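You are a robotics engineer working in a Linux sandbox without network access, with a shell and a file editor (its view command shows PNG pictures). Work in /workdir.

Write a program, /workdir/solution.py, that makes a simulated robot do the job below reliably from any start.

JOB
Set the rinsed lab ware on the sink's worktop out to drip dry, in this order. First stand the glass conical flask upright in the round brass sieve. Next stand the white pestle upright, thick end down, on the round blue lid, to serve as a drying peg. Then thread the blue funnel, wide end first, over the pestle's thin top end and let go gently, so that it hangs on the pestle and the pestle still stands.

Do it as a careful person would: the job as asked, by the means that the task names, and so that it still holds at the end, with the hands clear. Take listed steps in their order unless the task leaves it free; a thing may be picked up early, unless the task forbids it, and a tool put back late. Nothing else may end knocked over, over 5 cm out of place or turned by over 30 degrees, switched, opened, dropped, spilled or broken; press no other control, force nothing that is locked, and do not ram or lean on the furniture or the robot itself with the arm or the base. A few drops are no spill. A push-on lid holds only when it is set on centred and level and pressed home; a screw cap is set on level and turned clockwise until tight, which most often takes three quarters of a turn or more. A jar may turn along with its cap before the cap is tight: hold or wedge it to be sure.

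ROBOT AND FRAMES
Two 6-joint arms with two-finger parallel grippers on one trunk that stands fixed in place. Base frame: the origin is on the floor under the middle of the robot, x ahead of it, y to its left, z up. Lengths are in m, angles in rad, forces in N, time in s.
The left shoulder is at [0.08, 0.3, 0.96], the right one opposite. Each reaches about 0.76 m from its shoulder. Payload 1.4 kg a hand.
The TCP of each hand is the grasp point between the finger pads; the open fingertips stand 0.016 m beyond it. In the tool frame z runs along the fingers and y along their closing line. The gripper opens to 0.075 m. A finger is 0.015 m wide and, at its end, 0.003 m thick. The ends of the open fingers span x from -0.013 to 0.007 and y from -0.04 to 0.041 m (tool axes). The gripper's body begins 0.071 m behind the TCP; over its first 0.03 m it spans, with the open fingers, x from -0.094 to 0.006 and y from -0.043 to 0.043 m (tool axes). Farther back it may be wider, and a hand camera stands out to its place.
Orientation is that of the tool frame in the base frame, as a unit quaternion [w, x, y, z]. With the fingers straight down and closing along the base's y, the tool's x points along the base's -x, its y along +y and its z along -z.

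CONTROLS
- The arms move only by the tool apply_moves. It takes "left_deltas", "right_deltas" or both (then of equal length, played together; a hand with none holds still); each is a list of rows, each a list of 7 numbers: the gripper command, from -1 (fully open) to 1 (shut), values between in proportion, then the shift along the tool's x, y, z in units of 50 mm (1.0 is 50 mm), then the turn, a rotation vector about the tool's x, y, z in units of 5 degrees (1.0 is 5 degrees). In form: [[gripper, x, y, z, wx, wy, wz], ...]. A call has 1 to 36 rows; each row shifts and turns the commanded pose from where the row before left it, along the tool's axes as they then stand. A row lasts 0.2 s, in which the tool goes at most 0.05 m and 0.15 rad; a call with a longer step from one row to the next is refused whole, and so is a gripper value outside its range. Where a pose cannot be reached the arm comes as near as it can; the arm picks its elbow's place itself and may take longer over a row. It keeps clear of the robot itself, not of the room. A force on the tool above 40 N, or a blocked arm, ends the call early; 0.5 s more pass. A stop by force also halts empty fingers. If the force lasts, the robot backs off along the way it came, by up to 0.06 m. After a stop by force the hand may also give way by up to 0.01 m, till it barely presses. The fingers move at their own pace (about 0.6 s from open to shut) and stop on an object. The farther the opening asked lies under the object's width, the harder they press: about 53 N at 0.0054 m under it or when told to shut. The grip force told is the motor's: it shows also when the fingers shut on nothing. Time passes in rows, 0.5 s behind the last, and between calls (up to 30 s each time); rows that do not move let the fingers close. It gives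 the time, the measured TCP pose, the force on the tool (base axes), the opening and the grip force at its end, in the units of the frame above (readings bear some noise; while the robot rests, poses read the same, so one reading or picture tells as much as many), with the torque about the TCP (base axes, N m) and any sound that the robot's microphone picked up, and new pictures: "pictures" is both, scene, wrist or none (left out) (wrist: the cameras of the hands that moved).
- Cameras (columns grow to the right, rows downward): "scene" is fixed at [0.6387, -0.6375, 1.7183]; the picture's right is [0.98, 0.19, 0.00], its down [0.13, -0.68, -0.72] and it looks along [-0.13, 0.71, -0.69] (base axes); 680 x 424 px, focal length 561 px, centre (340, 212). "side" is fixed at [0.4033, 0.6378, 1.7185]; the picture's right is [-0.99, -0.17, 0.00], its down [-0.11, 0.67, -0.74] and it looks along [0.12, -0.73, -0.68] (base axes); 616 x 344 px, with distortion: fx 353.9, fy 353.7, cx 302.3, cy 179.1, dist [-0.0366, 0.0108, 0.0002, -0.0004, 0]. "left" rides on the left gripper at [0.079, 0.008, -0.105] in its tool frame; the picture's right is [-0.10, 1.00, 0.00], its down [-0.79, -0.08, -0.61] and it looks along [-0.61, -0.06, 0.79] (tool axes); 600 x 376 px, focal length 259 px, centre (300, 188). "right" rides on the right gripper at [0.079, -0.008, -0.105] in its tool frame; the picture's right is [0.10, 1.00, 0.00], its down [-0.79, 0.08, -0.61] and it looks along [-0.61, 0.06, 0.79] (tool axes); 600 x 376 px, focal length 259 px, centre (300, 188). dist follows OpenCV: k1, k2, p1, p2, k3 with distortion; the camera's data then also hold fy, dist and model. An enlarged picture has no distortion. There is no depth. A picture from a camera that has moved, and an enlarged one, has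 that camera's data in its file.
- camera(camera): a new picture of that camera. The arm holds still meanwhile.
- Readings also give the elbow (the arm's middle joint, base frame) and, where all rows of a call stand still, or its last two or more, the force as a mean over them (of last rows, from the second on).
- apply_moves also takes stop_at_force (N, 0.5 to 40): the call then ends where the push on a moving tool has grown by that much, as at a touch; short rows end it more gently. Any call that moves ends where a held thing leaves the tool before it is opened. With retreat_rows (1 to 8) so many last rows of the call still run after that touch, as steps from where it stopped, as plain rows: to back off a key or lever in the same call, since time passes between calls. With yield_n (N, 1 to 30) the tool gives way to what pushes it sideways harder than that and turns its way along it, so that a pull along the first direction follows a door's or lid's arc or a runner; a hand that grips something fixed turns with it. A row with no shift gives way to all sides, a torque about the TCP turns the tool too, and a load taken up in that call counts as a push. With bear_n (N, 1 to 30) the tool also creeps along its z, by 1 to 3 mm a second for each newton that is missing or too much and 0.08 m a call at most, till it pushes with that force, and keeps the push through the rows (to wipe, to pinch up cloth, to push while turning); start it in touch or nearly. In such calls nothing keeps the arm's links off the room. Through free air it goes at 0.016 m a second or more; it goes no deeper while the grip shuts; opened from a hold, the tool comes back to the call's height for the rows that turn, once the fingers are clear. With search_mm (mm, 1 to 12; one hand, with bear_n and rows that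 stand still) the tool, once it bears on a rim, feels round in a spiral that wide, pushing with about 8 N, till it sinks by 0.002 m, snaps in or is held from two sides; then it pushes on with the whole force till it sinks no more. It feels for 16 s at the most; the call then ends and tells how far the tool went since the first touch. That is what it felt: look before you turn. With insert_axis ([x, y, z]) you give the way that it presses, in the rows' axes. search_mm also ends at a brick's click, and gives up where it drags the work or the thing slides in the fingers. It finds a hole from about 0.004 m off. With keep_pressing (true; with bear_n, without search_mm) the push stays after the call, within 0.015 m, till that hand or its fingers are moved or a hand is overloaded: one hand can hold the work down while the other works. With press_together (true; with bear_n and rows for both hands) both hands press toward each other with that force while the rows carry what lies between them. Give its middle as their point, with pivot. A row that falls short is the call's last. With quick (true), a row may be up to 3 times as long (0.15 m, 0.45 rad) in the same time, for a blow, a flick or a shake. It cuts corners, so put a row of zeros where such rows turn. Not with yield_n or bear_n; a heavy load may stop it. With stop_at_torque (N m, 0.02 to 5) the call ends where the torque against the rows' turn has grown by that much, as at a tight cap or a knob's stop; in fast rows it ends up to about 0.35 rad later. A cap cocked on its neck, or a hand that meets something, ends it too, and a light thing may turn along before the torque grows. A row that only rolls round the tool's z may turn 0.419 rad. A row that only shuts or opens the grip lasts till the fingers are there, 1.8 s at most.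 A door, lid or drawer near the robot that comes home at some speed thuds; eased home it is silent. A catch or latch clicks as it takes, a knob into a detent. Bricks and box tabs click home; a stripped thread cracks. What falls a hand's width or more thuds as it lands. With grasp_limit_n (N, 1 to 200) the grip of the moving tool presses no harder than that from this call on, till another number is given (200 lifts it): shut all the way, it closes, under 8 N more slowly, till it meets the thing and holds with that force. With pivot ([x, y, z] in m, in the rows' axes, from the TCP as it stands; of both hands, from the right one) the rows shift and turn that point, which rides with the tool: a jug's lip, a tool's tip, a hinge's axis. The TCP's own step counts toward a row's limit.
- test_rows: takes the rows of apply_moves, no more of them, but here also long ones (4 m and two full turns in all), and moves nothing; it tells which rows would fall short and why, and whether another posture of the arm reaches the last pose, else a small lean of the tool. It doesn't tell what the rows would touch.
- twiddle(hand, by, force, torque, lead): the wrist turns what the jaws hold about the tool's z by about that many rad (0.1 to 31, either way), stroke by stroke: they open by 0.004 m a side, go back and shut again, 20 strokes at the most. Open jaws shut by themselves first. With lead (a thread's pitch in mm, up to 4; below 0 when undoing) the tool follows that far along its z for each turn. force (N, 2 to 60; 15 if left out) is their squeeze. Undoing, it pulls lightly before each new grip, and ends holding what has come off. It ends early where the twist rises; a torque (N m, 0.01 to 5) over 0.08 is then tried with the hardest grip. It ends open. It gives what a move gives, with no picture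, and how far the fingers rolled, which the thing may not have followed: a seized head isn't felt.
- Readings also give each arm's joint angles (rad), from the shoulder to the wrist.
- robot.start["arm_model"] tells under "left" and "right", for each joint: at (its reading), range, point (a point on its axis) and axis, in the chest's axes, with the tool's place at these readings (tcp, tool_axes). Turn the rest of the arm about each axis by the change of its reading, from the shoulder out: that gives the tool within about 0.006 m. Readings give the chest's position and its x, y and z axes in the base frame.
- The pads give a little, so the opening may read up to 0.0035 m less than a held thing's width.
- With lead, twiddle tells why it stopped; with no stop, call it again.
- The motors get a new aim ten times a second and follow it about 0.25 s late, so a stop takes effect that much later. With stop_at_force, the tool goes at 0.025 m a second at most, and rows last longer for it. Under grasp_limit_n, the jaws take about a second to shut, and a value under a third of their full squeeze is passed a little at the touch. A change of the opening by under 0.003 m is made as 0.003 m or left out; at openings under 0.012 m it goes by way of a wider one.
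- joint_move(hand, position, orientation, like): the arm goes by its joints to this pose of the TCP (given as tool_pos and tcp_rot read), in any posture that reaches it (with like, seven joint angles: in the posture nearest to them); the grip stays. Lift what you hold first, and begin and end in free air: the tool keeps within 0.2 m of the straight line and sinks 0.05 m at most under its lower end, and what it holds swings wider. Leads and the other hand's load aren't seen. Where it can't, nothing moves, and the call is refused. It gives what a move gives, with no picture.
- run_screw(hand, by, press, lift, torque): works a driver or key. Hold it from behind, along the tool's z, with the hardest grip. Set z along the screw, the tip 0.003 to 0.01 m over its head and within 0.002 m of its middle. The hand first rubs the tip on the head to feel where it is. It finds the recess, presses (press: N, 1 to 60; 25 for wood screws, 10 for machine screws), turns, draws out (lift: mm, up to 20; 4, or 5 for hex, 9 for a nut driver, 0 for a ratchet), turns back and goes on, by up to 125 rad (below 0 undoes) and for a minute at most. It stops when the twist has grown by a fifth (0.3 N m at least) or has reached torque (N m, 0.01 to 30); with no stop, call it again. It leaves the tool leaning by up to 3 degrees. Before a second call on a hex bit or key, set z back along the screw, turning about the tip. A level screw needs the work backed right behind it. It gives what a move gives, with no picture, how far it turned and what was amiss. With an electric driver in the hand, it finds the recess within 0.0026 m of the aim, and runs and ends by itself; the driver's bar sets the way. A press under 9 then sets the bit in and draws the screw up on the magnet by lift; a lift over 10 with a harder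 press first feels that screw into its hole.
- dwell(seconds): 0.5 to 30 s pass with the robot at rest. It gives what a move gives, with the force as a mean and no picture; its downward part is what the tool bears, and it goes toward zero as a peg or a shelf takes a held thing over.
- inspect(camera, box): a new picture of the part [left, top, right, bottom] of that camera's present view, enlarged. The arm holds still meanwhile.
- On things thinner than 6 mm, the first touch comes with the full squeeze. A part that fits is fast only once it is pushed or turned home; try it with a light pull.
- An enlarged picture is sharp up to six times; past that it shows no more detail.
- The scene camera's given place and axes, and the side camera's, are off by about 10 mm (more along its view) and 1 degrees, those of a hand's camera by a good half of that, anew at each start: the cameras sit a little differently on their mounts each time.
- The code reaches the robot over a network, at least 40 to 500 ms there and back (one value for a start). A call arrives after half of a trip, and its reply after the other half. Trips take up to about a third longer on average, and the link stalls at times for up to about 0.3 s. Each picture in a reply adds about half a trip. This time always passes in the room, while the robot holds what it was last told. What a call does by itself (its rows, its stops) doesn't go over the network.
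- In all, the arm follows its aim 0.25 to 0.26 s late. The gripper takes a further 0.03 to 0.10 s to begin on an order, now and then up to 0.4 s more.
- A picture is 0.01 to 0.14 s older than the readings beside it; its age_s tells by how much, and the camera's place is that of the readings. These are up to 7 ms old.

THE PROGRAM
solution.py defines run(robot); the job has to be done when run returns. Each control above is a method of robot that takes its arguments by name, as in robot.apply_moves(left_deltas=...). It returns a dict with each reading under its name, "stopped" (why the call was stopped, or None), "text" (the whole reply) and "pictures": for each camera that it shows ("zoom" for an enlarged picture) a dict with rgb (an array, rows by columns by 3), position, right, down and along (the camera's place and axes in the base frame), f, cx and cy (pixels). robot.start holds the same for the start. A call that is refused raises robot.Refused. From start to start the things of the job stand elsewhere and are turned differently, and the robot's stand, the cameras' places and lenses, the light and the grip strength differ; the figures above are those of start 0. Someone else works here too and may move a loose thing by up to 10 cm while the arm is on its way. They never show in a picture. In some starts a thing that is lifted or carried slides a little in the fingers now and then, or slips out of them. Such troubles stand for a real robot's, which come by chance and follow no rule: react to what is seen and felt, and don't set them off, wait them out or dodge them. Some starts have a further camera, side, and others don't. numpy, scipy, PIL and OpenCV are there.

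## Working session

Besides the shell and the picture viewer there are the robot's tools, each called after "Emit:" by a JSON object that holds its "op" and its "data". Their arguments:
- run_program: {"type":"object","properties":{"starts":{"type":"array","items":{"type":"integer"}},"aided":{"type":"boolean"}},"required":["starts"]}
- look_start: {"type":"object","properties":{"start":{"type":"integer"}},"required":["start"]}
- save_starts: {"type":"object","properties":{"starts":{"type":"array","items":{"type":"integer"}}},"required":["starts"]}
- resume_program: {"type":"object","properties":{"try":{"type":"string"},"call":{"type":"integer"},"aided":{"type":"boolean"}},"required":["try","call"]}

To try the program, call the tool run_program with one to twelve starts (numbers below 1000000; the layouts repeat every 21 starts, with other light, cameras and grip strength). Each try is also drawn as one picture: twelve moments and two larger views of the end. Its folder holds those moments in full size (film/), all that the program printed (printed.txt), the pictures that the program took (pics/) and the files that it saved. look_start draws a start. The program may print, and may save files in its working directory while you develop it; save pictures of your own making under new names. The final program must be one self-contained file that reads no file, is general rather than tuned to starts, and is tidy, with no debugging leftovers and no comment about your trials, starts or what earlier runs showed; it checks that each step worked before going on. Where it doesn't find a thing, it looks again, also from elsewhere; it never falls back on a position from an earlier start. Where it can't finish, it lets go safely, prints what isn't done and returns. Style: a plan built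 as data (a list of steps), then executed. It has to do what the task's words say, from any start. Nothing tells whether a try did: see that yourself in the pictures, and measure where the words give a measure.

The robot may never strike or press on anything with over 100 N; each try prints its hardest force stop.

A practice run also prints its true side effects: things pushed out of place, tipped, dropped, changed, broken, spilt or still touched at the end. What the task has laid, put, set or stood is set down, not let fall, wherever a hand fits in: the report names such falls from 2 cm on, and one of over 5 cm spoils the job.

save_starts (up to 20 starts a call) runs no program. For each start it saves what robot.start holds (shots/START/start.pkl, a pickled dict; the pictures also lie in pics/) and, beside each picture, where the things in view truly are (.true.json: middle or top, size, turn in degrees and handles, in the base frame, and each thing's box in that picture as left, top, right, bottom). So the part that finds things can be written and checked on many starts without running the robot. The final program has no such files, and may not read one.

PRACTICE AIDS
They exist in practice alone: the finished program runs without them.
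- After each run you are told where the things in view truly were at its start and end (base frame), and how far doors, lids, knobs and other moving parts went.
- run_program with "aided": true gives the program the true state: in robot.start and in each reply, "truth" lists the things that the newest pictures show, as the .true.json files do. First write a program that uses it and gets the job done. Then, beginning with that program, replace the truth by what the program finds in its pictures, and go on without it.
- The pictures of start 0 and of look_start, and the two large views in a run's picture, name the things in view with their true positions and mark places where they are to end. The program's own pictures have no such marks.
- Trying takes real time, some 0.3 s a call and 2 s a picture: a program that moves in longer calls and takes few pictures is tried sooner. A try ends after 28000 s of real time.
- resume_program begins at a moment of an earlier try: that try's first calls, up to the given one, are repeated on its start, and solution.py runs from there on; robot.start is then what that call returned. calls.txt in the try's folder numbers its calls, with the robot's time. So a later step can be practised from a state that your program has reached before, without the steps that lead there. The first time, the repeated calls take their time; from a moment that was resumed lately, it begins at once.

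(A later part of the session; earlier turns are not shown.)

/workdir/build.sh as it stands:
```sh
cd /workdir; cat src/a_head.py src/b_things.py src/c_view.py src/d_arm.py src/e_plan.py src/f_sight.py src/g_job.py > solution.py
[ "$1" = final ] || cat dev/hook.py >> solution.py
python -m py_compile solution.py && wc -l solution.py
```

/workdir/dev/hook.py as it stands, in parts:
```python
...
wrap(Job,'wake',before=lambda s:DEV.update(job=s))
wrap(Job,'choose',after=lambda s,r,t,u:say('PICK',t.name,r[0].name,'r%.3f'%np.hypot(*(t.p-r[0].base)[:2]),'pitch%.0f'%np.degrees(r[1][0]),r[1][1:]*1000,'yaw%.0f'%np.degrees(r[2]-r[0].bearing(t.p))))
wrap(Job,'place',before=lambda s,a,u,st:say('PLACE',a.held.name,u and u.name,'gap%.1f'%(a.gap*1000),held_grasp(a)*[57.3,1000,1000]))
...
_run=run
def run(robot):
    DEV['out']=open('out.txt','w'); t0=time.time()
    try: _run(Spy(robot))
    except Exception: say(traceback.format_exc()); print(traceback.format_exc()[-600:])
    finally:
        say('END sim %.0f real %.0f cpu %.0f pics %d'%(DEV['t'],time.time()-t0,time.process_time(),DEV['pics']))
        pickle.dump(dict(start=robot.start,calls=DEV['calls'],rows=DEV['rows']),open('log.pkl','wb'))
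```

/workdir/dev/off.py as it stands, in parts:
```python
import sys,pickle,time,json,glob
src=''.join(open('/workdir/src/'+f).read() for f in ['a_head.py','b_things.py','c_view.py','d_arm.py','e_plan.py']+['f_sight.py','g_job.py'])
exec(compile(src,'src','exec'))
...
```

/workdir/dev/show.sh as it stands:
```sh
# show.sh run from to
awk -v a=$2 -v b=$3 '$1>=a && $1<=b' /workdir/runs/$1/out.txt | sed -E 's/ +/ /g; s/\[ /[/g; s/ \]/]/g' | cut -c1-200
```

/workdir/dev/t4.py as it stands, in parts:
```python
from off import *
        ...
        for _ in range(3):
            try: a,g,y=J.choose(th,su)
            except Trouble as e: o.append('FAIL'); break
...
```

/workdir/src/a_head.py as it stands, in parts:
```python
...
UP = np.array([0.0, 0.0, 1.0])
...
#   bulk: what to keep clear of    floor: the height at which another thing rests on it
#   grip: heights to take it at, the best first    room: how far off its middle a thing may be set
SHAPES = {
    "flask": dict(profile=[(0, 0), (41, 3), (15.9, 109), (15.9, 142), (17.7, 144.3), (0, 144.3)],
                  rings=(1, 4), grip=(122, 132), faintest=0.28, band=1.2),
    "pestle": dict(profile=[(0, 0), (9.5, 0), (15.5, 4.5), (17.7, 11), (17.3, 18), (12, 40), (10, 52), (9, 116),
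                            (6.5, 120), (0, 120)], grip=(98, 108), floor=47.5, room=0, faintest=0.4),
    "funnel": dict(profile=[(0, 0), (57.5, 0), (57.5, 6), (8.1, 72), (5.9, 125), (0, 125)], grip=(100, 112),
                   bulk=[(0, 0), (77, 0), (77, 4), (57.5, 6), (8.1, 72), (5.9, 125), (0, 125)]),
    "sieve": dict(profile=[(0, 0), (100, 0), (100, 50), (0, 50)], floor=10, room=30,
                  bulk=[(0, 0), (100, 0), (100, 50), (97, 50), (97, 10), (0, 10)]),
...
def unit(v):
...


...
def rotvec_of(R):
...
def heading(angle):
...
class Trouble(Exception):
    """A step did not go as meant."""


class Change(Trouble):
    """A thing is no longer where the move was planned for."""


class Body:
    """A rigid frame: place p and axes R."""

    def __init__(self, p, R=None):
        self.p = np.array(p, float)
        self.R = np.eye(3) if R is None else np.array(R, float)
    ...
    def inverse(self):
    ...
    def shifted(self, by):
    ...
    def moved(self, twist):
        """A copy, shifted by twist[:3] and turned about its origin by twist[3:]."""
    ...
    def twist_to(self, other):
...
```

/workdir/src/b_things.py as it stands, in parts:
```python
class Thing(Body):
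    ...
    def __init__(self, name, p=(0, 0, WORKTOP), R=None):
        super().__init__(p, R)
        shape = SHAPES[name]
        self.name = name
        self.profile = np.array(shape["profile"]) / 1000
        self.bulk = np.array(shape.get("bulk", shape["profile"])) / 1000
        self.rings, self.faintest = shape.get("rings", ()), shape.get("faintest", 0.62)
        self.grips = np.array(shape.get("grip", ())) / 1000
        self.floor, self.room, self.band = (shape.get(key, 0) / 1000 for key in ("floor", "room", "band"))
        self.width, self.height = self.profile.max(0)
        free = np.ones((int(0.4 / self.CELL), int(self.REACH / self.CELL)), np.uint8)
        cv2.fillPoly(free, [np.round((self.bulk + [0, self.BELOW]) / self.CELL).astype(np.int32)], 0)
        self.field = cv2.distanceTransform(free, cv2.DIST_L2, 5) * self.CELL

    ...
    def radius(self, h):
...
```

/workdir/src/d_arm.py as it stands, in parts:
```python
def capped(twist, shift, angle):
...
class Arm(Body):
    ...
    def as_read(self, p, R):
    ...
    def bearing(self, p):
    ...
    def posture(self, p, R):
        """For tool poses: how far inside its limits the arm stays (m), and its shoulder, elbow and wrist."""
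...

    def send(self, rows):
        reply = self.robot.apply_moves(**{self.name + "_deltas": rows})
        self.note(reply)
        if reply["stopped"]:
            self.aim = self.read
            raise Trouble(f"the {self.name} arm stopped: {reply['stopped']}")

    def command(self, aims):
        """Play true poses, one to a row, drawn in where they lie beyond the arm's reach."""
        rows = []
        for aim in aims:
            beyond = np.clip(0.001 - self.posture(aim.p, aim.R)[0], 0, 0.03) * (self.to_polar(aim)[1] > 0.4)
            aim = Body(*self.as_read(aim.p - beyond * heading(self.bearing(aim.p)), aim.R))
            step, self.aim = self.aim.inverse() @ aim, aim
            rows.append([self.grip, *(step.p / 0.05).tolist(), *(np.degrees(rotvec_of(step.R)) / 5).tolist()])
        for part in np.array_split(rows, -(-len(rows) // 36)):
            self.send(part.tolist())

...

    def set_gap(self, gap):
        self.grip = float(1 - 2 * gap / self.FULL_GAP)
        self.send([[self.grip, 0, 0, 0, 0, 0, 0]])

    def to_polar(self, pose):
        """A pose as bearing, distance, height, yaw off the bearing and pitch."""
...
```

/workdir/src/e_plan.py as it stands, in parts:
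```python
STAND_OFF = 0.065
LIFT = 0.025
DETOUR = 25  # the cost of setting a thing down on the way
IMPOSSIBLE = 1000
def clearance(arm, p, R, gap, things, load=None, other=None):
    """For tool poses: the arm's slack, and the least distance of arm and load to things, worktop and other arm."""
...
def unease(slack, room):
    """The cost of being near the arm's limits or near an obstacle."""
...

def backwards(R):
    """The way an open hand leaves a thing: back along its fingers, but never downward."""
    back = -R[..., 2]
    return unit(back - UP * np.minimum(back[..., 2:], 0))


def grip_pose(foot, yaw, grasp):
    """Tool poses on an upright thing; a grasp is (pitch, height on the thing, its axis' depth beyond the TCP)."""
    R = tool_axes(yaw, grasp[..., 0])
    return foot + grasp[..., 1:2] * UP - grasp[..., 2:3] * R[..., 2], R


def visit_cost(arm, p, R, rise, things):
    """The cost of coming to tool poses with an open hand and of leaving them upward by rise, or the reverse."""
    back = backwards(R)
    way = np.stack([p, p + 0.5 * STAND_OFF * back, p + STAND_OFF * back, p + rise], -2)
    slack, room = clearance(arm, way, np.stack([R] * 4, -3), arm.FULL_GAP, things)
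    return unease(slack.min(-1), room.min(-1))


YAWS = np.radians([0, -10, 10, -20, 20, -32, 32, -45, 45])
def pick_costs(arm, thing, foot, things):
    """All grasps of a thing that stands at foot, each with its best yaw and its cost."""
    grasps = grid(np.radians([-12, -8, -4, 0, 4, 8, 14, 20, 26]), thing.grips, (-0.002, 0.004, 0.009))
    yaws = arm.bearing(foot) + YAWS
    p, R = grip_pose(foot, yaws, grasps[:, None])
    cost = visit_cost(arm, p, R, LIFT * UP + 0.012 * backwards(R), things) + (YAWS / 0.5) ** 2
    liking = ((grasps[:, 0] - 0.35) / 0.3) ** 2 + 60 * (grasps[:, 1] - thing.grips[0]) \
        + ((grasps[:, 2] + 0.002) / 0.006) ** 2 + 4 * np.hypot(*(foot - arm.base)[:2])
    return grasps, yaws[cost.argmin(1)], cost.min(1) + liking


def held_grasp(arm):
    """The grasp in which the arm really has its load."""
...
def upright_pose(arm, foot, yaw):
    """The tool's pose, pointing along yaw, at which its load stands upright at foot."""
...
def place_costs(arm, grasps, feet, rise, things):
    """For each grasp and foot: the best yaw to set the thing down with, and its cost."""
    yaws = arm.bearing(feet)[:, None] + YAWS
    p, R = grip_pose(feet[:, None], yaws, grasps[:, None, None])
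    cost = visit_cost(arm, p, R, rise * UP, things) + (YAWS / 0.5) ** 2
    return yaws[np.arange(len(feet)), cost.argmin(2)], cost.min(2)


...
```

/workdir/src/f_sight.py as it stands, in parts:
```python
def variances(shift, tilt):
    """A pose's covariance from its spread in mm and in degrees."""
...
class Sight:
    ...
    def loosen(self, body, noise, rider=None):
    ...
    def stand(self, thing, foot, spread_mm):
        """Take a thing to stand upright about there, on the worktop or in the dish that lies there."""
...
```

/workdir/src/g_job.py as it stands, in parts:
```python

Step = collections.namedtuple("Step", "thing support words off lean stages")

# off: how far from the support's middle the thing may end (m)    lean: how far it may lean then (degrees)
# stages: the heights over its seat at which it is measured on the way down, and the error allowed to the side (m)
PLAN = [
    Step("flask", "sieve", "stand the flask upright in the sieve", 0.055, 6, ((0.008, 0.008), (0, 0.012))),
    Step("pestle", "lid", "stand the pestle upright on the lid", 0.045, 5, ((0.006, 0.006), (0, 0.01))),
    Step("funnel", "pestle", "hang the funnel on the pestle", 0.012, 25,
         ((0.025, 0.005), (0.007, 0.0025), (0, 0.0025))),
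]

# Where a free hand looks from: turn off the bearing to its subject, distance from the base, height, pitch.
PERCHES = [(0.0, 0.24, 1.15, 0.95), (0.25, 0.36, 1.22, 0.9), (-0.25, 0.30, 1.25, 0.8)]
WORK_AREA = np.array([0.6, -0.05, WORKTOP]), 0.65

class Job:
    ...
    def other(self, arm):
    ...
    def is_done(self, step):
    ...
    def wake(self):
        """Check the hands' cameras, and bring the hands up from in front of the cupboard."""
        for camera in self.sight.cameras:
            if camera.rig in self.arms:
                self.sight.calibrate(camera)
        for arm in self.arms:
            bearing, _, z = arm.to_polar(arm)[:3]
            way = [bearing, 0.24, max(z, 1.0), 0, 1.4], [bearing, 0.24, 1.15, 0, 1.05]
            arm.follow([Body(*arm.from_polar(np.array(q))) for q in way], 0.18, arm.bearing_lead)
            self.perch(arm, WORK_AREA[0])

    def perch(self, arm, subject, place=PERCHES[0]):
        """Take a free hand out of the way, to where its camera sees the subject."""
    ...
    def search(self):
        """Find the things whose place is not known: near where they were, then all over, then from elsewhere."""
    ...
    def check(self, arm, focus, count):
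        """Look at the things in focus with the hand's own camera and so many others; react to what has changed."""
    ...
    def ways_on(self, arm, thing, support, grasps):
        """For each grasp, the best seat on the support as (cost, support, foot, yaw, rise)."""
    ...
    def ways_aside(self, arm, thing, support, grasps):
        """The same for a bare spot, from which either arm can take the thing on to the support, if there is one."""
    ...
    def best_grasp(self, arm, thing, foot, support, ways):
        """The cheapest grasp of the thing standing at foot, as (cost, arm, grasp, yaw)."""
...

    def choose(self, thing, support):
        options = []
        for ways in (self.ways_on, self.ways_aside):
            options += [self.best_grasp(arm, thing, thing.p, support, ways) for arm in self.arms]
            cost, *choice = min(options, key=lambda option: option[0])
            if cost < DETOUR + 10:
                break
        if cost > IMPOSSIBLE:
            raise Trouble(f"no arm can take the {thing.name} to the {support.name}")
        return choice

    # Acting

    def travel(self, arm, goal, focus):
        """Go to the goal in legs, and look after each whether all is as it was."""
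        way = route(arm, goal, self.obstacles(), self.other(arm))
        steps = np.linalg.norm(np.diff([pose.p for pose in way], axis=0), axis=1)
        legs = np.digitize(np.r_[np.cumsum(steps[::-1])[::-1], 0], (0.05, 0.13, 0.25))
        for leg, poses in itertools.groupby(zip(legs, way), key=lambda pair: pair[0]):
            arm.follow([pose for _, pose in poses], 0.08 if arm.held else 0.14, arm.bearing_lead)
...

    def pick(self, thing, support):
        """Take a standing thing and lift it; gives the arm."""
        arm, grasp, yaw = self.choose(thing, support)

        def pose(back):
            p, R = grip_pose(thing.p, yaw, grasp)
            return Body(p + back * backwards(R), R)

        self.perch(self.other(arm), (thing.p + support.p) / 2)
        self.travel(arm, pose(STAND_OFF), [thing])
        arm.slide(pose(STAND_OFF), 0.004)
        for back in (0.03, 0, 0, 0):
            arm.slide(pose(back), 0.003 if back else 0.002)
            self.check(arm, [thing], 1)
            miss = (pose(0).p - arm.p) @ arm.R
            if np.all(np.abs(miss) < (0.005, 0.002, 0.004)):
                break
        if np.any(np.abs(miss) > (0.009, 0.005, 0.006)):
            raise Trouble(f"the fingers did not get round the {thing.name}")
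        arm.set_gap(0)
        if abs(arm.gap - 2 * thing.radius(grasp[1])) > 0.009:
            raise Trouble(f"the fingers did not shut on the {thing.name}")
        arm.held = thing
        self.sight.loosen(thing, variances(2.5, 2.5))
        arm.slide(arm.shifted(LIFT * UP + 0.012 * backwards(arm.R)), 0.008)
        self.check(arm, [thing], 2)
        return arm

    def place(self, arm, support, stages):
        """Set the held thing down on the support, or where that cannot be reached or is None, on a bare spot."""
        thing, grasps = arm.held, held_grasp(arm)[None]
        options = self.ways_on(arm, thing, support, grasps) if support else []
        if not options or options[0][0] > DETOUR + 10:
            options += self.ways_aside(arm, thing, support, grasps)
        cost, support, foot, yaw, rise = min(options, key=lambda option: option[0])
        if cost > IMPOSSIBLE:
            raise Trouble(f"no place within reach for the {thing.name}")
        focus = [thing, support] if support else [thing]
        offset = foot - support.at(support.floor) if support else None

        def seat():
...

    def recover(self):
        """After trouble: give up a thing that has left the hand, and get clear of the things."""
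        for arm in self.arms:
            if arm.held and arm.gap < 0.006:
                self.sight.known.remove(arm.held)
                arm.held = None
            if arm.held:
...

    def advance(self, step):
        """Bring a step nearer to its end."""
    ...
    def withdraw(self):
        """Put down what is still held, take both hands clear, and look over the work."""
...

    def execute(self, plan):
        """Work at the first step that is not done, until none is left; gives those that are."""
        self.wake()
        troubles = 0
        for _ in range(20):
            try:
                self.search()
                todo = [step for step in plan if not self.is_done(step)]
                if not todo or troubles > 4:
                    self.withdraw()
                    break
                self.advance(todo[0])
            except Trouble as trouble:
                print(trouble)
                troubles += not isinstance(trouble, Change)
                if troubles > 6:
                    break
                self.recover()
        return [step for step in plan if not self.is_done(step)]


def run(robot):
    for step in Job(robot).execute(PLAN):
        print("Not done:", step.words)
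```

```bash
cd /workdir; ls runs | tr '\n' ' '; echo; grep -l "left the tool" runs/*/*.txt; ls runs/010_start1 | grep -v '^o[0-9]'; sh dev/show.sh 010_start1 55 128 | cut -c1-190
```

```text
002_start1 004_start0 005_start0 006_start0 006_start16 006_start2 006_start4 006_start7 006_start9 007_start0 007_start1 008_start0 008_start1 009_start0 010_start1 010_start10 010_start12 010_start19 010_start4 010_start5 
runs/010_start1/out.txt
runs/010_start1/printed.txt
calls.txt
film
film.png
log.pkl
out.txt
pics
printed.txt
solution.py
 56 slide miss [0.3 -0.5 -8. 0.3 0.8 0.] lead [-1.6 -1.2 5.7 -0.1 -0.1 -0.3]
 58 si:fl36 le:fl13 flask err[0.4 -0.9 0.5] sd[1.1 2.2 0.8] tilt0.1/0 arm[3. 4. -4.][2. 0.4 5.6]
 63 slide miss [-0.3 -0. -0.7 0.1 0.1 -0.] lead [0.8 -2.5 -9.7 0.2 0.3 0.1]
 65 si:fl35 le:fl13 flask err[0.3 -1.1 0.5] sd[1.2 2.3 0.8] tilt0.1/0 arm[4. 5. -5.][2.1 0.4 5.5]
 71 slide miss [-0.7 -0.4 7.9 -0.5 -1.1 0.] lead [-2.4 -1.2 32.8 -1.7 -3.7 0.1]
 74 si:fl45 ri:fl12,pe14 le:fl11 flask err[0.2 -1.1 0.1] sd[1.5 2.4 1.3] tilt2.3/2 arm[5. 5. -5.][2.1 0.3 5.3]
 74 PLACE flask sieve gap36.8 [-1.7 134.6 6.9]
 76 STOP stopped in row 5 (left hand): the held thing left the tool; the commanded pose is now the measured one None
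 76 TROUBLE the left arm stopped: stopped in row 5 (left hand): the held thing left the tool; the commanded pose is now the measured one
 76 LET GO
 79 FIND ['flask'] 0.13
 87 sc:fl20 si:fl48 ri:si6,li6,fl26,pe12 le:fl5 flask err[-0.1 0.3 0.7] sd[1.4 2.2 0.8] tilt0.0/0 arm[5. 3. -4.][2.4 0.2 5.3]
 87 confirm flask True [748.6 34.7 910.] true [748. 28. 982.]
 87 PICK flask left r0.739 pitch8 [122. -2.] yaw0
 92 sc:fl17,pe-4 si:fl48 ri:si6,fl22,pe11 le:fl5 flask err[-0.3 0.3 0.7] sd[1.4 2.3 0.8] tilt0.1/0 arm[5. 3. -3.][2.4 0.2 5.4]
 94 slide miss [0.2 0. -0.8 0.1 -0. -0.1] lead [-0.8 -1.7 -14.1 0.5 1.6 -0.2]
 98 slide miss [-1.2 -2.1 1.2 -0.1 -0.3 -0.2] lead [-1.6 -3.4 3.7 -0.1 -0.3 -0.4]
100 si:fl40 le:fl14 flask err[-0.3 0.1 0.7] sd[1.6 2.4 0.8] tilt0.1/0 arm[5. 4. -2.][2.5 0.4 6.2]
103 slide miss [-0.4 0.5 -1.4 0.1 -0.1 0.1] lead [-1.2 -1.9 -10.9 0.2 1.2 -0.1]
105 si:fl36 le:fl13 flask err[-0.2 -0.1 0.7] sd[1.7 2.4 0.9] tilt0.1/0 arm[5. 5. -3.][2.9 0.4 6.5]
109 slide miss [0.8 -0.5 3.8 -0.4 -0.8 -0.2] lead [-0.8 -1.8 28.7 -1.6 -3.3 -0.3]
112 si:fl41 ri:si3,fl22,pe6 le:fl13 flask err[-0.2 0.1 0.8] sd[1.9 2.5 1.1] tilt1.9/1 arm[5. 6. -3.][3. 0.6 6.4]
112 PLACE flask sieve gap35.8 [8.2 124. -1.8]
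115 ri:si19,fu30,li36,fl12,pe0 le:fl14 arm[6. 4. -4.][2.9 0.8 6.3]
116 STOP stopped in row 6 (left hand): the held thing left the tool; the commanded pose is now the measured one None
116 TROUBLE the left arm stopped: stopped in row 6 (left hand): the held thing left the tool; the commanded pose is now the measured one
116 LET GO
119 FIND ['flask'] 0.13
127 sc:si8,li1,fl24 si:si4,fl46 ri:si12,fl19 le:fl11 flask err[0.3 0.1 0.9] sd[1.5 2. 0.8] tilt0.0/0 arm[10. 13. -14.][1.1 1.4 6.6]
127 confirm flask True [727.3 68.6 910.] true [726. 63. 982.]
127 PICK flask left r0.706 pitch14 [122. -2.] yaw10
```

```bash
cd /workdir; sh dev/show.sh 010_start4 104 122 | cut -c1-190; cd dev; cat > t7.py <<'E'
from off import *
import sys
L=pickle.load(open('../runs/%s/log.pkl'%sys.argv[1],'rb')); side=sys.argv[2]
for n in range(int(sys.argv[3]),int(sys.argv[4])+1):
    name,k,r=L['calls'][n-1]
    if name=='inspect': continue
    w,x,y,z=r[side+'_tcp_rot']; R=Rotation.from_quat([x,y,z,w]).as_matrix(); p=np.array(r[side+'_tool_pos'])
    print(n,name,len(k.get(side+'_deltas',[])),p*1000,'pitch%.1f'%np.degrees(np.arcsin(-R[2,2])),'cube',(p+R@[.087,.009,-.116])*1000,'F',r[side+'_force'],r[side+'_finger_gap'])
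E
python t7.py 010_start4 left 108 120
```

```text
105 sc:si7,li1,fl37,pe0 si:li4,fl41,pe6 ri:si5,li12,fl33,pe3 le:fl10,pe6 flask err[0.4 -0.6 0.3] sd[0.7 1. 0.4] tilt0.1/0 arm[-5. -2. 2.][-0.5 0.1 -1.2]
107 slide miss [-1. 0.2 1.9 0.1 0.2 -0.] lead [0.3 0.9 -9.3 0.5 0.8 -0.]
109 slide miss [0.4 0. -0.8 0.1 0.1 -0.] lead [2. 0.4 -7.4 0.5 0.9 0.]
111 sc:si7,li3,fl32,pe-2 le:fl15,pe11 flask err[0.6 -0.6 0.2] sd[0.6 1.1 0.4] tilt0.1/0 arm[-4. -1. 1.][-0.3 0. -1.3]
112 slide miss [0.4 -1.3 -0.5 -0.1 -0.3 0.2] lead [2.4 -0.9 -7.9 0.4 0.5 0.2]
114 sc:si7,li8,fl27 le:fl15,pe7 flask err[0.7 -0.3 0.2] sd[0.6 1.1 0.5] tilt0.1/0 arm[-4. -1. 1.][-0.3 0.1 -1.2]
116 TRUE MOVE lid [-6. 3. 0.] tilt 0 to [601. -10. 916.] hands [165, 452]
118 slide miss [-0.2 0.1 6.1 -0.5 -1. 0.1] lead [0.2 0.5 31.1 -1.8 -3.6 0.3]
121 sc:si6,fu1,li-2,fl32 si:li-3,fl34,pe3 le:fl13,pe7 flask err[-5.2 3.7 0.7] sd[0.8 1.2 0.8] tilt1.7/2 arm[-3. -0. 0.][-0.2 0.3 -1.]
108 apply_moves 6 [ 697.1  -30.5 1029.4] pitch4.0 cube [595.032  36.716 950.85 ] F [-8.8, 4.4, -1.4] 0.075
109 apply_moves 3 [ 698.  -31. 1033.] pitch3.8 cube [596.031  35.918 954.068] F [-7.6, 3.9, -1.0] 0.075
112 apply_moves 6 [ 723.8  -44.4 1031.5] pitch4.3 cube [621.236  22.888 953.661] F [-9.0, 5.1, -0.7] 0.075
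115 apply_moves 1 [ 724.6  -44.8 1031.6] pitch4.2 cube [622.125  22.427 953.591] F [-3.9, 1.2, 0.8] 0.0354
116 apply_moves 7 [ 714.3  -40.5 1038.3] pitch7.7 cube [608.106  29.123 967.72 ] F [13.7, -7.7, -0.4] 0.0354
117 apply_moves 3 [ 713.4  -39.  1048.2] pitch6.1 cube [608.869  29.502 974.127] F [8.5, -3.1, -0.3] 0.0354
118 apply_moves 3 [ 714.2  -39.3 1051.4] pitch5.4 cube [610.445  28.802 975.881] F [12.7, -5.4, 0.7] 0.0354
```

```bash
cd /workdir/dev; cat > t8.py <<'E'
from off import *
import sys
np.set_printoptions(precision=1)
for d in sorted(glob.glob('../runs/'+sys.argv[1])):
    L=pickle.load(open(d+'/log.pkl','rb')); last=None; o=[]
    for n,side,rp,rR,p,R,held,lead,T in L['rows']:
        if held!=last:
            if o: print(d[-8:],last,' '.join(o))
            o=[]
        last=held
        if held:
            r=np.hypot(rp[0]-.06,rp[1]-(.3 if side=='left' else -.3))
            o.append('r%.0f:%.0f/%.1f'%(r*100,lead[2]*1e3,np.degrees(lead[3:]@rR[:,1])))
E
python t8.py '0[01][90]*'; python - <<'E'
import json
d=json.load(open('/workdir/shots/0/pics/000_scene.true.json')) if __import__('os').path.exists('/workdir/shots/0/pics/000_scene.true.json') else None
for t in (d if isinstance(d,list) else d['things']): print({k:v for k,v in t.items() if k!='box'})
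E
```

```text
9_start0 flask r71:30/-3.6 r70:27/-3.0 r61:22/-3.3 r54:19/-3.2 r49:15/-2.9 r49:14/-2.8 r49:9/-2.1 r49:-4/0.9 r49:-14/3.2 r49:-26/4.4 r49:-27/4.9 r49:-27/4.8
9_start0 pestle r65:27/-3.8 r59:20/-3.2 r55:19/-3.1 r54:18/-3.1 r54:15/-2.4 r54:18/-3.0 r54:5/-1.6 r54:-1/-0.1
9_start0 funnel r62:17/-1.7 r59:12/-1.1 r56:10/-1.5 r54:9/-1.2 r54:8/-1.4 r54:8/-1.2 r54:1/-0.0 r54:-2/0.1 r54:-11/1.8
0_start1 flask r75:33/-4.0
0_start1 flask r73:29/-3.6 r72:26/-2.9
0_start1 flask r69:27/-3.5 r67:28/-3.0 r60:21/-3.3 r57:20/-3.3 r57:18/-3.3 r57:20/-3.3 r57:10/-2.0 r57:3/-1.5
0_start1 pestle r70:20/-3.0 r66:26/-3.5 r58:20/-3.1 r54:18/-3.0 r54:20/-3.3 r54:11/-2.4 r54:3/-1.2
0_start1 funnel r46:11/-1.5 r49:1/-0.5 r53:1/-0.6 r56:1/-0.3 r56:10/-1.7 r56:2/-0.6 r56:-7/0.8
_start10 flask r75:32/-4.1 r74:32/-4.1 r65:29/-3.7 r63:25/-3.6 r63:15/-3.0 r63:14/-2.7 r63:12/-2.6 r63:9/-2.1
_start10 pestle r71:28/-3.4 r62:23/-3.4 r55:20/-3.2 r51:18/-3.1 r51:9/-1.8 r51:8/-1.9
_start10 funnel r52:14/-1.2 r52:13/-1.5 r51:8/-0.7 r51:2/-0.2 r51:10/-1.1 r51:8/-1.1 r51:0/0.0 r51:-9/1.9 r51:-18/3.4
0_start4 flask r69:28/-3.9 r70:19/-2.6 r70:5/-1.4 r71:14/-2.3 r71:13/-2.4 r71:27/-3.7
0_start4 flask r74:31/-4.0 r74:31/-4.0 r70:31/-3.6 r68:28/-3.6 r68:13/-2.6 r69:7/-2.0 r69:6/-1.9 r68:6/-1.4
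0_start4 pestle r62:24/-2.9 r57:17/-3.2 r59:10/-2.0 r61:10/-1.9 r62:21/-2.9 r62:24/-3.2 r62:17/-2.4
0_start4 funnel r48:12/-1.3 r48:0/-0.0 r54:0/0.2 r58:-1/0.2 r62:-4/0.2 r62:14/-1.4 r62:10/-1.1 r62:-0/0.4
{'name': 'conical flask', 'centre': [0.734, 0.037, 0.982], 'size': [0.084, 0.084, 0.145], 'yaw': 56.0, 'tilt': 0, 'foot_top_z': [0.91, 1.055]}
{'name': 'test sieve', 'centre': [0.552, 0.2, 0.935], 'size': [0.2, 0.2, 0.05], 'yaw': -180.0, 'tilt': 0, 'foot_top_z': [0.91, 0.96]}
{'name': 'porcelain pestle', 'centre': [0.714, -0.201, 0.97], 'size': [0.036, 0.036, 0.12], 'yaw': -6.0, 'tilt': 0, 'foot_top_z': [0.91, 1.03]}
{'name': 'quicklime tub lid', 'centre': [0.5, 0.006, 0.916], 'size': [0.135, 0.135, 0.012], 'yaw': 175.0, 'tilt': 0, 'foot_top_z': [0.91, 0.922]}
{'name': 'funnel', 'centre': [0.666, -0.101, 0.972], 'size': [0.135, 0.115, 0.125], 'yaw': -5.0, 'tilt': 0, 'foot_top_z': [0.91, 1.035]}
```

```bash
cd /workdir; sh dev/show.sh 009_start0 78 125 | cut -c1-190; sh dev/show.sh 010_start10 205 236 | cut -c1-190
```

```text
 81 sc:si26,li5,fl42 si:si23,fl23 ri:si28,li7,fl31 le:fl17 flask err[0.1 0. 2.] sd[0.4 0.6 0.5] tilt0.3/1 at[-15. 3.4 57.5] arm[6. 5. -7.][1. 2.6 -0.2]
 83 slide miss [-0.1 -0.8 1.2 -0.1 0. -0.1] lead [1.9 -0.3 8.6 -0.6 -2. -0.1]
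 87 sc:si26,li6,fl37 si:si21,fl17 ri:si28,li7,fl18 le:fu12,fl14 flask err[-0.1 0.4 1.7] sd[0.4 0.6 0.5] tilt0.3/1 at[-14.7 3.3 7.2] arm[5. 5. -7.][1.1 2.3 -0.2]
 91 slide miss [-0.8 0.1 -3.2 0.3 0.7 0.1] lead [-1.3 0. -4.1 0.4 0.9 0.2]
 95 sc:si24,li5,fl34 si:si21,fl17 ri:si29,li7,fl17 le:fu11,fl14 flask err[0.1 0.2 1.7] sd[0.4 0.6 0.5] tilt0.8/1 at[-11.9 2.8 2.2] arm[6. 5. -7.][1. 2.3 -0.2]
 99 slide miss [-0.9 0.4 -2.3 0.1 0.5 -0.2] lead [-5.5 1.4 -14.4 1.3 3. -0.]
103 sc:si24,li5,fl35 si:si21,fl15 ri:si29,li7,fl17 le:fu11,fl14 flask err[-0. -0.6 1.2] sd[0.4 0.6 0.5] tilt0.6/1 at[-12.3 3.2 1.7] arm[6. 6. -7.][0.9 2.2 -0.3]
107 slide miss [-0. -0.1 -2.7 0.4 1.5 0.1] lead [-7.1 0.7 -25.5 1.2 4.2 0.2]
111 sc:si24,li4,fl34 si:si21,fl18 ri:si27,li7,fl18 le:fu11,fl19 flask err[0.1 0.3 1.4] sd[0.4 0.6 0.5] tilt1.5/2 at[-12. 2.9 1.9] arm[6. 7. -6.][0.8 2.1 -0.3]
115 slide miss [-0.6 -0.3 -2.4 0.3 2. -0.1] lead [-4.8 -1.2 -27. 0.9 4.8 -0.2]
119 sc:si24,li4,fl33 si:si21,fl17 ri:si29,li7,fl16 le:fu10,fl19 flask err[-0.4 0.2 1.] sd[0.5 0.6 0.5] tilt1.9/1 at[-11.1 2.7 1.6] arm[5. 8. -6.][0.6 2.1 -0.4]
123 slide miss [-0.6 -0.3 -2.6 0.4 1.9 -0.2] lead [-4.8 -1.7 -27.2 1.1 4.6 -0.4]
206 slide miss [0.5 0.2 -1. -0.3 0.4 0.1] lead [-0.4 -1.6 7.6 -0.6 -1. 0.4]
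209 sc:fu18,li12,pe12 ri:si18,fu15,li23,fl1,pe12 le:fu7,fl13 funnel err[-0. 0.4 1.7] sd[0.6 0.6 0.4] tilt0.7/1 at[1.2 2.8 25.7] arm[-3. -7. -6.][-0.4 0.3 2.1]
212 slide miss [0.5 0.2 0.3 0.2 -0.1 -0.2] lead [0.9 0.5 0.2 0.3 -0. -0.1]
216 sc:fu18,li12 si:si5,fu19,li8,pe8 ri:si15,fu15,li20,fl6,pe9 le:si4,fu7,fl18 funnel err[0.2 0.1 1.9] sd[0.4 0.5 0.3] tilt0.4/1 at[-0.6 -2.7 6.9] arm[-3. -9. -6.][-0.3 1.3 2.1]
219 slide miss [-1.3 -0.2 -3.1 -0.1 0.8 0.2] lead [-1.8 -0.3 -9.3 0.3 1.9 0.2]
223 sc:fu19,li12 si:si6,fu16,li9,fl3 ri:si15,fu10,li18,fl8,pe8 le:si4,fu8,fl18 funnel err[1.8 0.5 1.4] sd[0.5 0.6 0.3] tilt0.9/1 at[3.2 0.3 3.4] arm[-3. -9. -6.][-0.3 1.5 2.3]
226 slide miss [-1. 0.3 -2.9 -0. 0.5 0.] lead [-5.8 -0.1 -18.4 0.1 3.4 0.2]
230 sc:fu19,li12 si:si6,fu16,li9,fl3 ri:si16,fu13,li18,fl9,pe7 le:si4,fu9,fl15 funnel err[1.2 0.6 1.3] sd[0.6 0.7 0.4] tilt0.6/1 at[2.3 0.3 3.3] arm[-3. -9. -5.][-0.3 1.5 2.4]
230 LET GO
```

```bash
cd /workdir; python - <<'E'
import re
def sub(f,a,b,n=1):
    s=open(f).read(); assert s.count(a)>=1,(f,a); 
    if n==1: assert s.count(a)==1,(f,a,s.count(a))
    open(f,'w').write(s.replace(a,b))
A,B,D,E,G=['src/'+x+'.py' for x in('a_head','b_things','d_arm','e_plan','g_job')]
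sub(A,'''#   grip: heights to take it at, the best first    room: how far off its middle a thing may be set
''','''#   grip: heights to take it at, the best first    room: how far off its middle a thing may be set
#   shallow: how far beyond the TCP its axis may lie in a grasp    mass: in g
''')
sub(A,'rings=(1, 4), grip=(122, 132), faintest=0.28, band=1.2)','rings=(1, 4), grip=(122, 132), shallow=20, mass=220, faintest=0.28, band=1.2)')
sub(A,'grip=(98, 108), floor=47.5, room=0, faintest=0.4)','grip=(98, 108), shallow=12, mass=200, floor=47.5, faintest=0.4)')
sub(A,'''grip=(100, 112),
''','''grip=(100, 112),
                   shallow=12, mass=100,
''')
sub(A,'''    """A step did not go as meant."""
''','''    """A step did not go as meant."""
    weight = 2
''')
sub(A,'''    """A thing is no longer where the move was planned for."""
''','''    """A thing is no longer where the move was planned for."""
    weight = 1


class DeadEnd(Trouble):
    """There is no way on from how things are seen to stand."""
    weight = 7
''')
sub(B,'''        self.floor, self.room, self.band = (shape.get(key, 0) / 1000 for key in ("floor", "room", "band"))
''','''        self.floor, self.room, self.band, self.shallow, self.mass = (
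            shape.get(key, 0) / 1000 for key in ("floor", "room", "band", "shallow", "mass"))
''')
sub(D,'''        reply = self.robot.apply_moves(**{self.name + "_deltas": rows})
''','''        try:
            reply = self.robot.apply_moves(**{self.name + "_deltas": rows})
        except self.robot.Refused as refusal:
            raise Trouble(f"a move was refused: {refusal}") from refusal
''')
s=open(D).read()
i,j=s.index('    def command('),s.index('    def set_gap(')
s=s[:i]+'''    def within_reach(self, pose):
        """The pose, drawn in where it lies beyond the stretched arm."""
        beyond = np.clip(0.0005 - self.posture(pose.p, pose.R)[0], 0, 0.03) * (self.to_polar(pose)[1] > 0.4)
        return pose.shifted(-beyond * heading(self.bearing(pose.p)))

    def command(self, poses):
        """Play true poses, one to a row."""
        for part in np.array_split(poses, -(-len(poses) // 36)):
            rows, aim = [], self.aim
            for pose in map(self.within_reach, part):
                before, aim = aim, Body(*self.as_read(pose.p, pose.R))
                step = before.inverse() @ aim
                rows.append([self.grip, *(step.p / 0.05).tolist(), *(np.degrees(rotvec_of(step.R)) / 5).tolist()])
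            self.send(rows, aim)

    @property
    def lead(self):
        """The twist by which the command runs ahead of the soft joints."""
        return self.read.twist_to(self.aim)

    def bearing_lead(self, pose):
        """The lead that bears the arm and its load at a pose, against weight and friction."""
        mass = self.held.mass if self.held else 0
        return np.r_[(0.006 + 0.16 * mass) * self.to_polar(pose)[1] * UP, -0.28 * mass * pose.R[:, 1]]

    def follow(self, poses, speed, lead=None):
        """Go through poses at speed (m/s), starting and ending softly."""
        keys = [self.moved(self.lead)] + [pose.moved(self.bearing_lead(pose) if lead is None else lead) for pose in poses]
        twists = [a.twist_to(b) for a, b in zip(keys, keys[1:])]
        marks = np.cumsum([0] + [max(np.linalg.norm(twist[:3]) / (0.2 * speed),
                                     np.linalg.norm(twist[3:]) / min(0.09, 0.8 * speed), 1e-6) for twist in twists])
        pace = np.r_[0.35, np.ones(int(marks[-1]) + 1), 0.35]
        places = np.interp(np.cumsum(pace) / pace.sum() * marks[-1], marks, np.arange(len(keys))) * (1 - 1e-9)
        self.command([keys[int(s)].moved(s % 1 * twists[int(s)]) for s in places])

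    def slide(self, goal, within=0.002, tries=5, speed=0.05):
        """Go straight to a near goal, and work off what the soft joints leave of the way."""
        goal = self.within_reach(goal)
        usual = self.bearing_lead(goal) / 2
        rising = goal.p[2] > self.p[2] + 0.008
        self.follow([goal], speed, None if rising else usual + capped(self.lead - usual, 0.02, 0.04))
        for _ in range(tries):
            miss = self.twist_to(goal)
            if np.linalg.norm(miss[:3]) < within and np.linalg.norm(miss[3:]) < max(0.012, 4 * within):
                break
            lead = self.lead - miss + capped(miss, 0.01, 0.03)
            self.follow([goal], speed, usual + capped(lead - usual, 0.025, 0.05))
        if np.linalg.norm(goal.p - self.p) > 0.02:
            raise Trouble(f"the {self.name} arm did not get where it should")

'''+s[j:]
s=s.replace('def send(self, rows):','def send(self, rows, aim):').replace('''        if reply["stopped"]:
            self.aim = self.read
''','''        self.aim = self.read if reply["stopped"] else aim
        if reply["stopped"]:
''').replace('self.send([[self.grip, 0, 0, 0, 0, 0, 0]])','self.send([[self.grip, 0, 0, 0, 0, 0, 0]], self.aim)')
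open(D,'w').write(s)

sub(E,'''    return (np.maximum(0.015 - slack, 0) / 0.01) ** 2 + (np.maximum(0.028 - room, 0) / 0.008) ** 2 \\
        + IMPOSSIBLE * ((slack < 0) | (room < 0.003)) * (1 + 100 * np.maximum(-slack, -room).clip(0))
''','''    lack = np.maximum(-0.014 - slack, 0.003 - room)
    return (np.maximum(0.015 - slack, 0) / 0.01) ** 2 + (np.minimum(slack, 0) / 0.0015) ** 2 \\
        + (np.maximum(0.028 - room, 0) / 0.008) ** 2 + IMPOSSIBLE * (lack > 0) * (1 + 100 * lack)
''')
s=open(E).read()
i,j=s.index('def backwards('),s.index('def grip_pose(')
s=s[:i]+'''def drawn_back(p, R, by):
    """Tool poses drawn back off a thing: along the fingers but never downward, and dipping where they were level."""
    x, y, z = np.moveaxis(R, -1, 0)
    dip = np.maximum(z[..., 2:] + 0.2, 0) * by / STAND_OFF
    return (p - by * unit(z - UP * np.maximum(z[..., 2:], 0)),
            np.stack([x * np.cos(dip) - z * np.sin(dip), y, z * np.cos(dip) + x * np.sin(dip)], -1))


'''+s[j:]
open(E,'w').write(s)
sub(E,'''    back = backwards(R)
    way = np.stack([p, p + 0.5 * STAND_OFF * back, p + STAND_OFF * back, p + rise], -2)
    slack, room = clearance(arm, way, np.stack([R] * 4, -3), arm.FULL_GAP, things)
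    return unease(slack.min(-1), room.min(-1))
''','''    places, axes = zip((p + rise * UP, R), *(drawn_back(p, R, by) for by in np.linspace(0, STAND_OFF, 4)))
    slack, room = clearance(arm, np.array(places), np.array(axes), arm.FULL_GAP, things)
    return unease(slack.min(0), room.min(0))
''')
sub(E,'thing.grips, (-0.002, 0.004, 0.009))','thing.grips, np.arange(-0.002, thing.shallow, 0.006))')
sub(E,'LIFT * UP + 0.012 * backwards(R), things)','LIFT, things)')
sub(E,'rise * UP, things) + (YAWS','rise, things) + (YAWS')

sub(G,', arm.bearing_lead)',')',0)
s=open(G).read()
i,j=s.index('Step = '),s.index('# Where a free hand')
s=s[:i]+'''Step = collections.namedtuple("Step", "thing support words off lean stages")

# off: how far from the support's middle the thing may end (m)    lean: how far it may lean then (degrees)
# stages: the heights over its seat at which it is measured on the way down, and the error allowed to the side (m)
PLAN = [
    Step("flask", "sieve", "stand the flask upright in the sieve", 0.055, 6, ((0.008, 0.008), (-0.001, 0.015))),
    Step("pestle", "lid", "stand the pestle upright on the lid", 0.045, 5, ((0.006, 0.006), (-0.0025, 0.012))),
    Step("funnel", "pestle", "hang the funnel on the pestle", 0.012, 25,
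         ((0.025, 0.005), (0.007, 0.0025), (0.001, 0.004))),
]
SET_ASIDE = ((0.006, 0.008), (-0.002, 0.015))
PATIENCE = 20

'''+s[j:]
i,j=s.index('    def choose('),s.index('    # Acting')
s=s[:i]+'''    def choose(self, thing, support, arms):
        """The arm, grasp and yaw to take a thing with."""
        options = []
        for ways in (self.ways_on, self.ways_aside):
            options += [self.best_grasp(arm, thing, thing.p, support, ways) for arm in arms]
            cost, *choice = min(options, key=lambda option: option[0])
            if cost < DETOUR + 10:
                break
        if cost > IMPOSSIBLE:
            self.sight.known.remove(thing)
            raise DeadEnd(f"the {thing.name} cannot be taken to the {support.name} from where it is")
        return choice

'''+s[j:]
i,j=s.index('    def pick('),s.index('    def recover(')
s=s[:i]+'''    def pick(self, thing, support):
        """Take a standing thing and lift it; gives the arm."""
        def pose(back):
            return Body(*drawn_back(*grip_pose(thing.p, yaw, grasp), back))

        arm, grasp, yaw = self.choose(thing, support, self.arms)
        self.perch(self.other(arm), (thing.p + support.p) / 2)
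        self.travel(arm, pose(STAND_OFF), [thing])
        _, grasp, yaw = self.choose(thing, support, [arm])
        if np.linalg.norm(pose(STAND_OFF).p - arm.p) > 0.025:
            self.travel(arm, pose(STAND_OFF), [thing])
        arm.slide(pose(STAND_OFF), 0.004)
        for back in (0.03, 0, 0, 0):
            arm.slide(pose(back), 0.003 if back else 0.002)
            self.check(arm, [thing], 1)
            if np.all(np.abs((arm.within_reach(pose(0)).p - arm.p) @ arm.R) < (0.005, 0.002, 0.003)):
                break
        miss = (pose(0).p - arm.p) @ arm.R
        if np.any(np.abs(miss[:2]) > (0.009, 0.005)) or not -0.01 < grasp[2] + miss[2] < thing.shallow + 0.002:
            raise Trouble(f"the fingers did not get round the {thing.name}")
        arm.set_gap(0)
        if abs(arm.gap - 2 * thing.radius(grasp[1])) > 0.009:
            raise Trouble(f"the fingers did not shut on the {thing.name}")
        arm.held = thing
        self.sight.loosen(thing, variances(2.5, 2.5))
        arm.slide(arm.shifted(LIFT * UP), 0.008)
        self.check(arm, [thing], 2)
        return arm

    def place(self, arm, support, stages):
        """Set the held thing down on the support, or where that cannot be reached or is None, on a bare spot."""
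        thing, grasps = arm.held, held_grasp(arm)[None]
        options = self.ways_on(arm, thing, support, grasps) if support else []
        if not options or options[0][0] > DETOUR + 10:
            options += self.ways_aside(arm, thing, support, grasps)
        cost, support, foot, yaw, rise = min(options, key=lambda option: option[0])
        if cost > IMPOSSIBLE:
            raise DeadEnd(f"no place within reach for the {thing.name}")
        focus, offset = ([thing, support], foot - support.p) if support else ([thing], None)
        *above, (depth, leeway) = ((rise, 0.007),) + (stages if support else SET_ASIDE)

        def seat(height):
            return (support.p + offset if support else foot) + height * UP

        def is_at(height, aside, up, tilt):
            miss = thing.p - seat(height)
            return np.hypot(*miss[:2]) < aside and abs(miss[2]) < up and thing.tilt < tilt

        def go_to(height, tries):
            arm.slide(upright_pose(arm, seat(height), yaw), 0.0012 + abs(height) / 40, tries, 0.04)
            self.check(arm, focus, 3 if height < 0.01 else 2)

        def line_up(height, aside):
            for ease in (1, 1.25, 1.5, 1.75, 2):
                if is_at(height, ease * aside, ease * (0.0025 + height / 4), ease * 1.3):
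                    return
                go_to(height, 3)
            raise Trouble(f"the {thing.name} could not be lined up")

        self.perch(self.other(arm), foot)
        self.travel(arm, upright_pose(arm, seat(rise), yaw), focus)
        for stage in above:
            line_up(*stage)
        for ease in (1, 1.3, 1.6, None):
            go_to(depth, 2)
            if not ease:
                raise Trouble(f"the {thing.name} did not come to rest")
            if is_at(0, ease * leeway, ease * 0.005, ease * 2.5):
                break
            go_to(above[-1][0], 3)
            line_up(*above[-1])
        self.let_go(arm)
        self.sight.loosen(thing, variances(3, 3))
        if support:
            self.sight.loosen(support, variances(np.array([1.5, 1.5, 0.3]), 0.5))
        self.check(arm, focus, 3)
        if thing.tilt < 4 and (not support or support.room):
            self.sight.stand(thing, thing.middle, 2)

    def let_go(self, arm):
        """Open the hand, gently at first, and draw it back."""
        arm.held = None
        arm.set_gap(min(arm.gap + 0.007, arm.FULL_GAP))
        arm.set_gap(arm.FULL_GAP)
        arm.follow([Body(*drawn_back(arm.p, arm.R, STAND_OFF))], 0.06)

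'''+s[j:]
i,j=s.index('    def execute('),s.index('def run(')
s=s[:i]+'''    def execute(self, plan):
        """Work at the first step that is not done, until all hold or patience is spent; gives the steps not done."""
        def todo():
            return [step for step in plan if not self.is_done(step)]

        patience, prepare = PATIENCE, self.wake
        while patience > -PATIENCE / 4:
            try:
                prepare()
                if patience > 0:
                    self.search()
                if patience > 0 and todo():
                    self.advance(todo()[0])
                else:
                    self.withdraw()
                    if patience <= 0 or not todo():
                        break
                patience -= 1
            except Trouble as trouble:
                print(trouble)
                patience = max(patience - trouble.weight, min(patience - 2, 0))
            prepare = self.recover
        return todo()


'''+s[j:]
open(G,'w').write(s)
E
sed -i 's/J.choose(th,su)/J.choose(th,su,J.arms)/' dev/t4.py
sed -i "s/wrap(Job,'choose',after=lambda s,r,t,u:/wrap(Job,'choose',after=lambda s,r,t,u,arms:/; s/say('PICK',t.name/say('PICK' if len(arms)>1 else 'again',t.name/" dev/hook.py
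cd dev; python t4.py
```

```text
0 flL r723 p4 h122 d4 c6 off15 | peR r661 p20 h98 d-2 c3 off0 | fuR r629 p20 h100 d-2 c3 off0 39 1s
1 flL r773 p-4 h132 d10 c16 off15 | peR r604 p26 h108 d-2 c4 off0 | fuR r466 p20 h100 d-2 c2 off0 44 1s
2 flL r734 p4 h122 d4 c6 off15 | peL r504 p20 h98 d-2 c3 off0 | fuL r389 p20 h100 d-2 c2 off0 54 1s
3 flL r740 p-4 h122 d10 c19 off15 | peR r707 p14 h98 d-2 c3 off0 | fuR r508 p20 h100 d-2 c2 off0 25 1s
4 flR r698 p14 h132 d-2 c1988 RELAY | flL r752 p4 h122 d4 c8 off15 | peR r626 p26 h98 d-2 c3 off0 | fuR r487 p20 h100 d-2 c2 off0 40 5s
5 flL r767 p-8 h132 d4 c17 off30 | peR r755 p4 h108 d4 c12 off0 | fuL r674 p20 h100 d-2 c3 off0 39 0s
6 flR r723 p0 h132 d4 c11 off30 | peR r502 p26 h98 d-2 c3 off0 | fuR r409 p20 h100 d-2 c2 off0 43 1s
7 flL r567 p20 h122 d-2 c2 off0 | peL r547 p20 h98 d-2 c2 off0 | fuL r357 p20 h100 d-2 c1 off0 51 1s
8 flL r638 p26 h122 d-2 c3 off0 | peR r623 p26 h98 d-2 c3 off0 | fuR r479 p20 h100 d-2 c2 off0 35 1s
9 flR r747 p0 h132 d-2 c3886 RELAY | flL r707 p8 h122 d-2 c5 off15 | peR r590 p26 h98 d-2 c3 off0 | fuR r458 p20 h100 d-2 c2 off0 42 10s
10 flL r776 p-4 h132 d16 c18 off15 | peL r717 p14 h98 d-2 c3 off0 | fuL r534 p20 h100 d-2 c2 off0 53 0s
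11 flR r707 p14 h122 d-2 c4 off15 | peR r719 p8 h108 d-2 c6 off0 | fuR r588 p20 h100 d-2 c2 off0 28 0s
12 flR r772 p0 h122 d16 c61 RELAY | flL r708 p8 h122 d-2 c6 off15 | peR r541 p26 h98 d-2 c2 off0 | fuR r425 p20 h100 d-2 c2 off0 74 13s
13 flL r724 p8 h122 d-2 c5 off15 | peL r591 p26 h98 d-2 c2 off0 | fuL r388 p20 h100 d-2 c2 off0 41 0s
14 flL r591 p20 h122 d-2 c2 off0 | peL r577 p26 h98 d-2 c3 off0 | fuL r413 p20 h100 d-2 c2 off0 34 0s
15 flL r603 p20 h122 d-2 c2 off0 | peL r627 p20 h98 d-2 c3 off0 | fuL r453 p20 h100 d-2 c2 off0 41 0s
16 flL r689 p20 h122 d-2 c3 off0 | peR r603 p20 h98 d-2 c3 off0 | fuR r434 p20 h100 d-2 c2 off0 26 1s
17 flR r725 p0 h122 d4 c15 off30 | peR r496 p20 h98 d-2 c2 off0 | fuR r402 p20 h100 d-2 c2 off0 46 0s
18 flL r704 p4 h122 d4 c7 off15 | peR r723 p8 h108 d-2 c5 off0 | fuR r487 p20 h100 d-2 c2 off0 52 0s
19 flL r774 p-8 h132 d10 c21 off30 | peR r737 p8 h108 d4 c7 off0 | fuR r615 p20 h100 d-2 c2 off0 47 0s
20 flL r760 p0 h122 d4 c10 off15 | peL r578 p26 h98 d-2 c3 off0 | fuL r447 p20 h100 d-2 c2 off0 76 0s
```

```bash
cd /workdir; sh build.sh
```

```text
1259 solution.py
```

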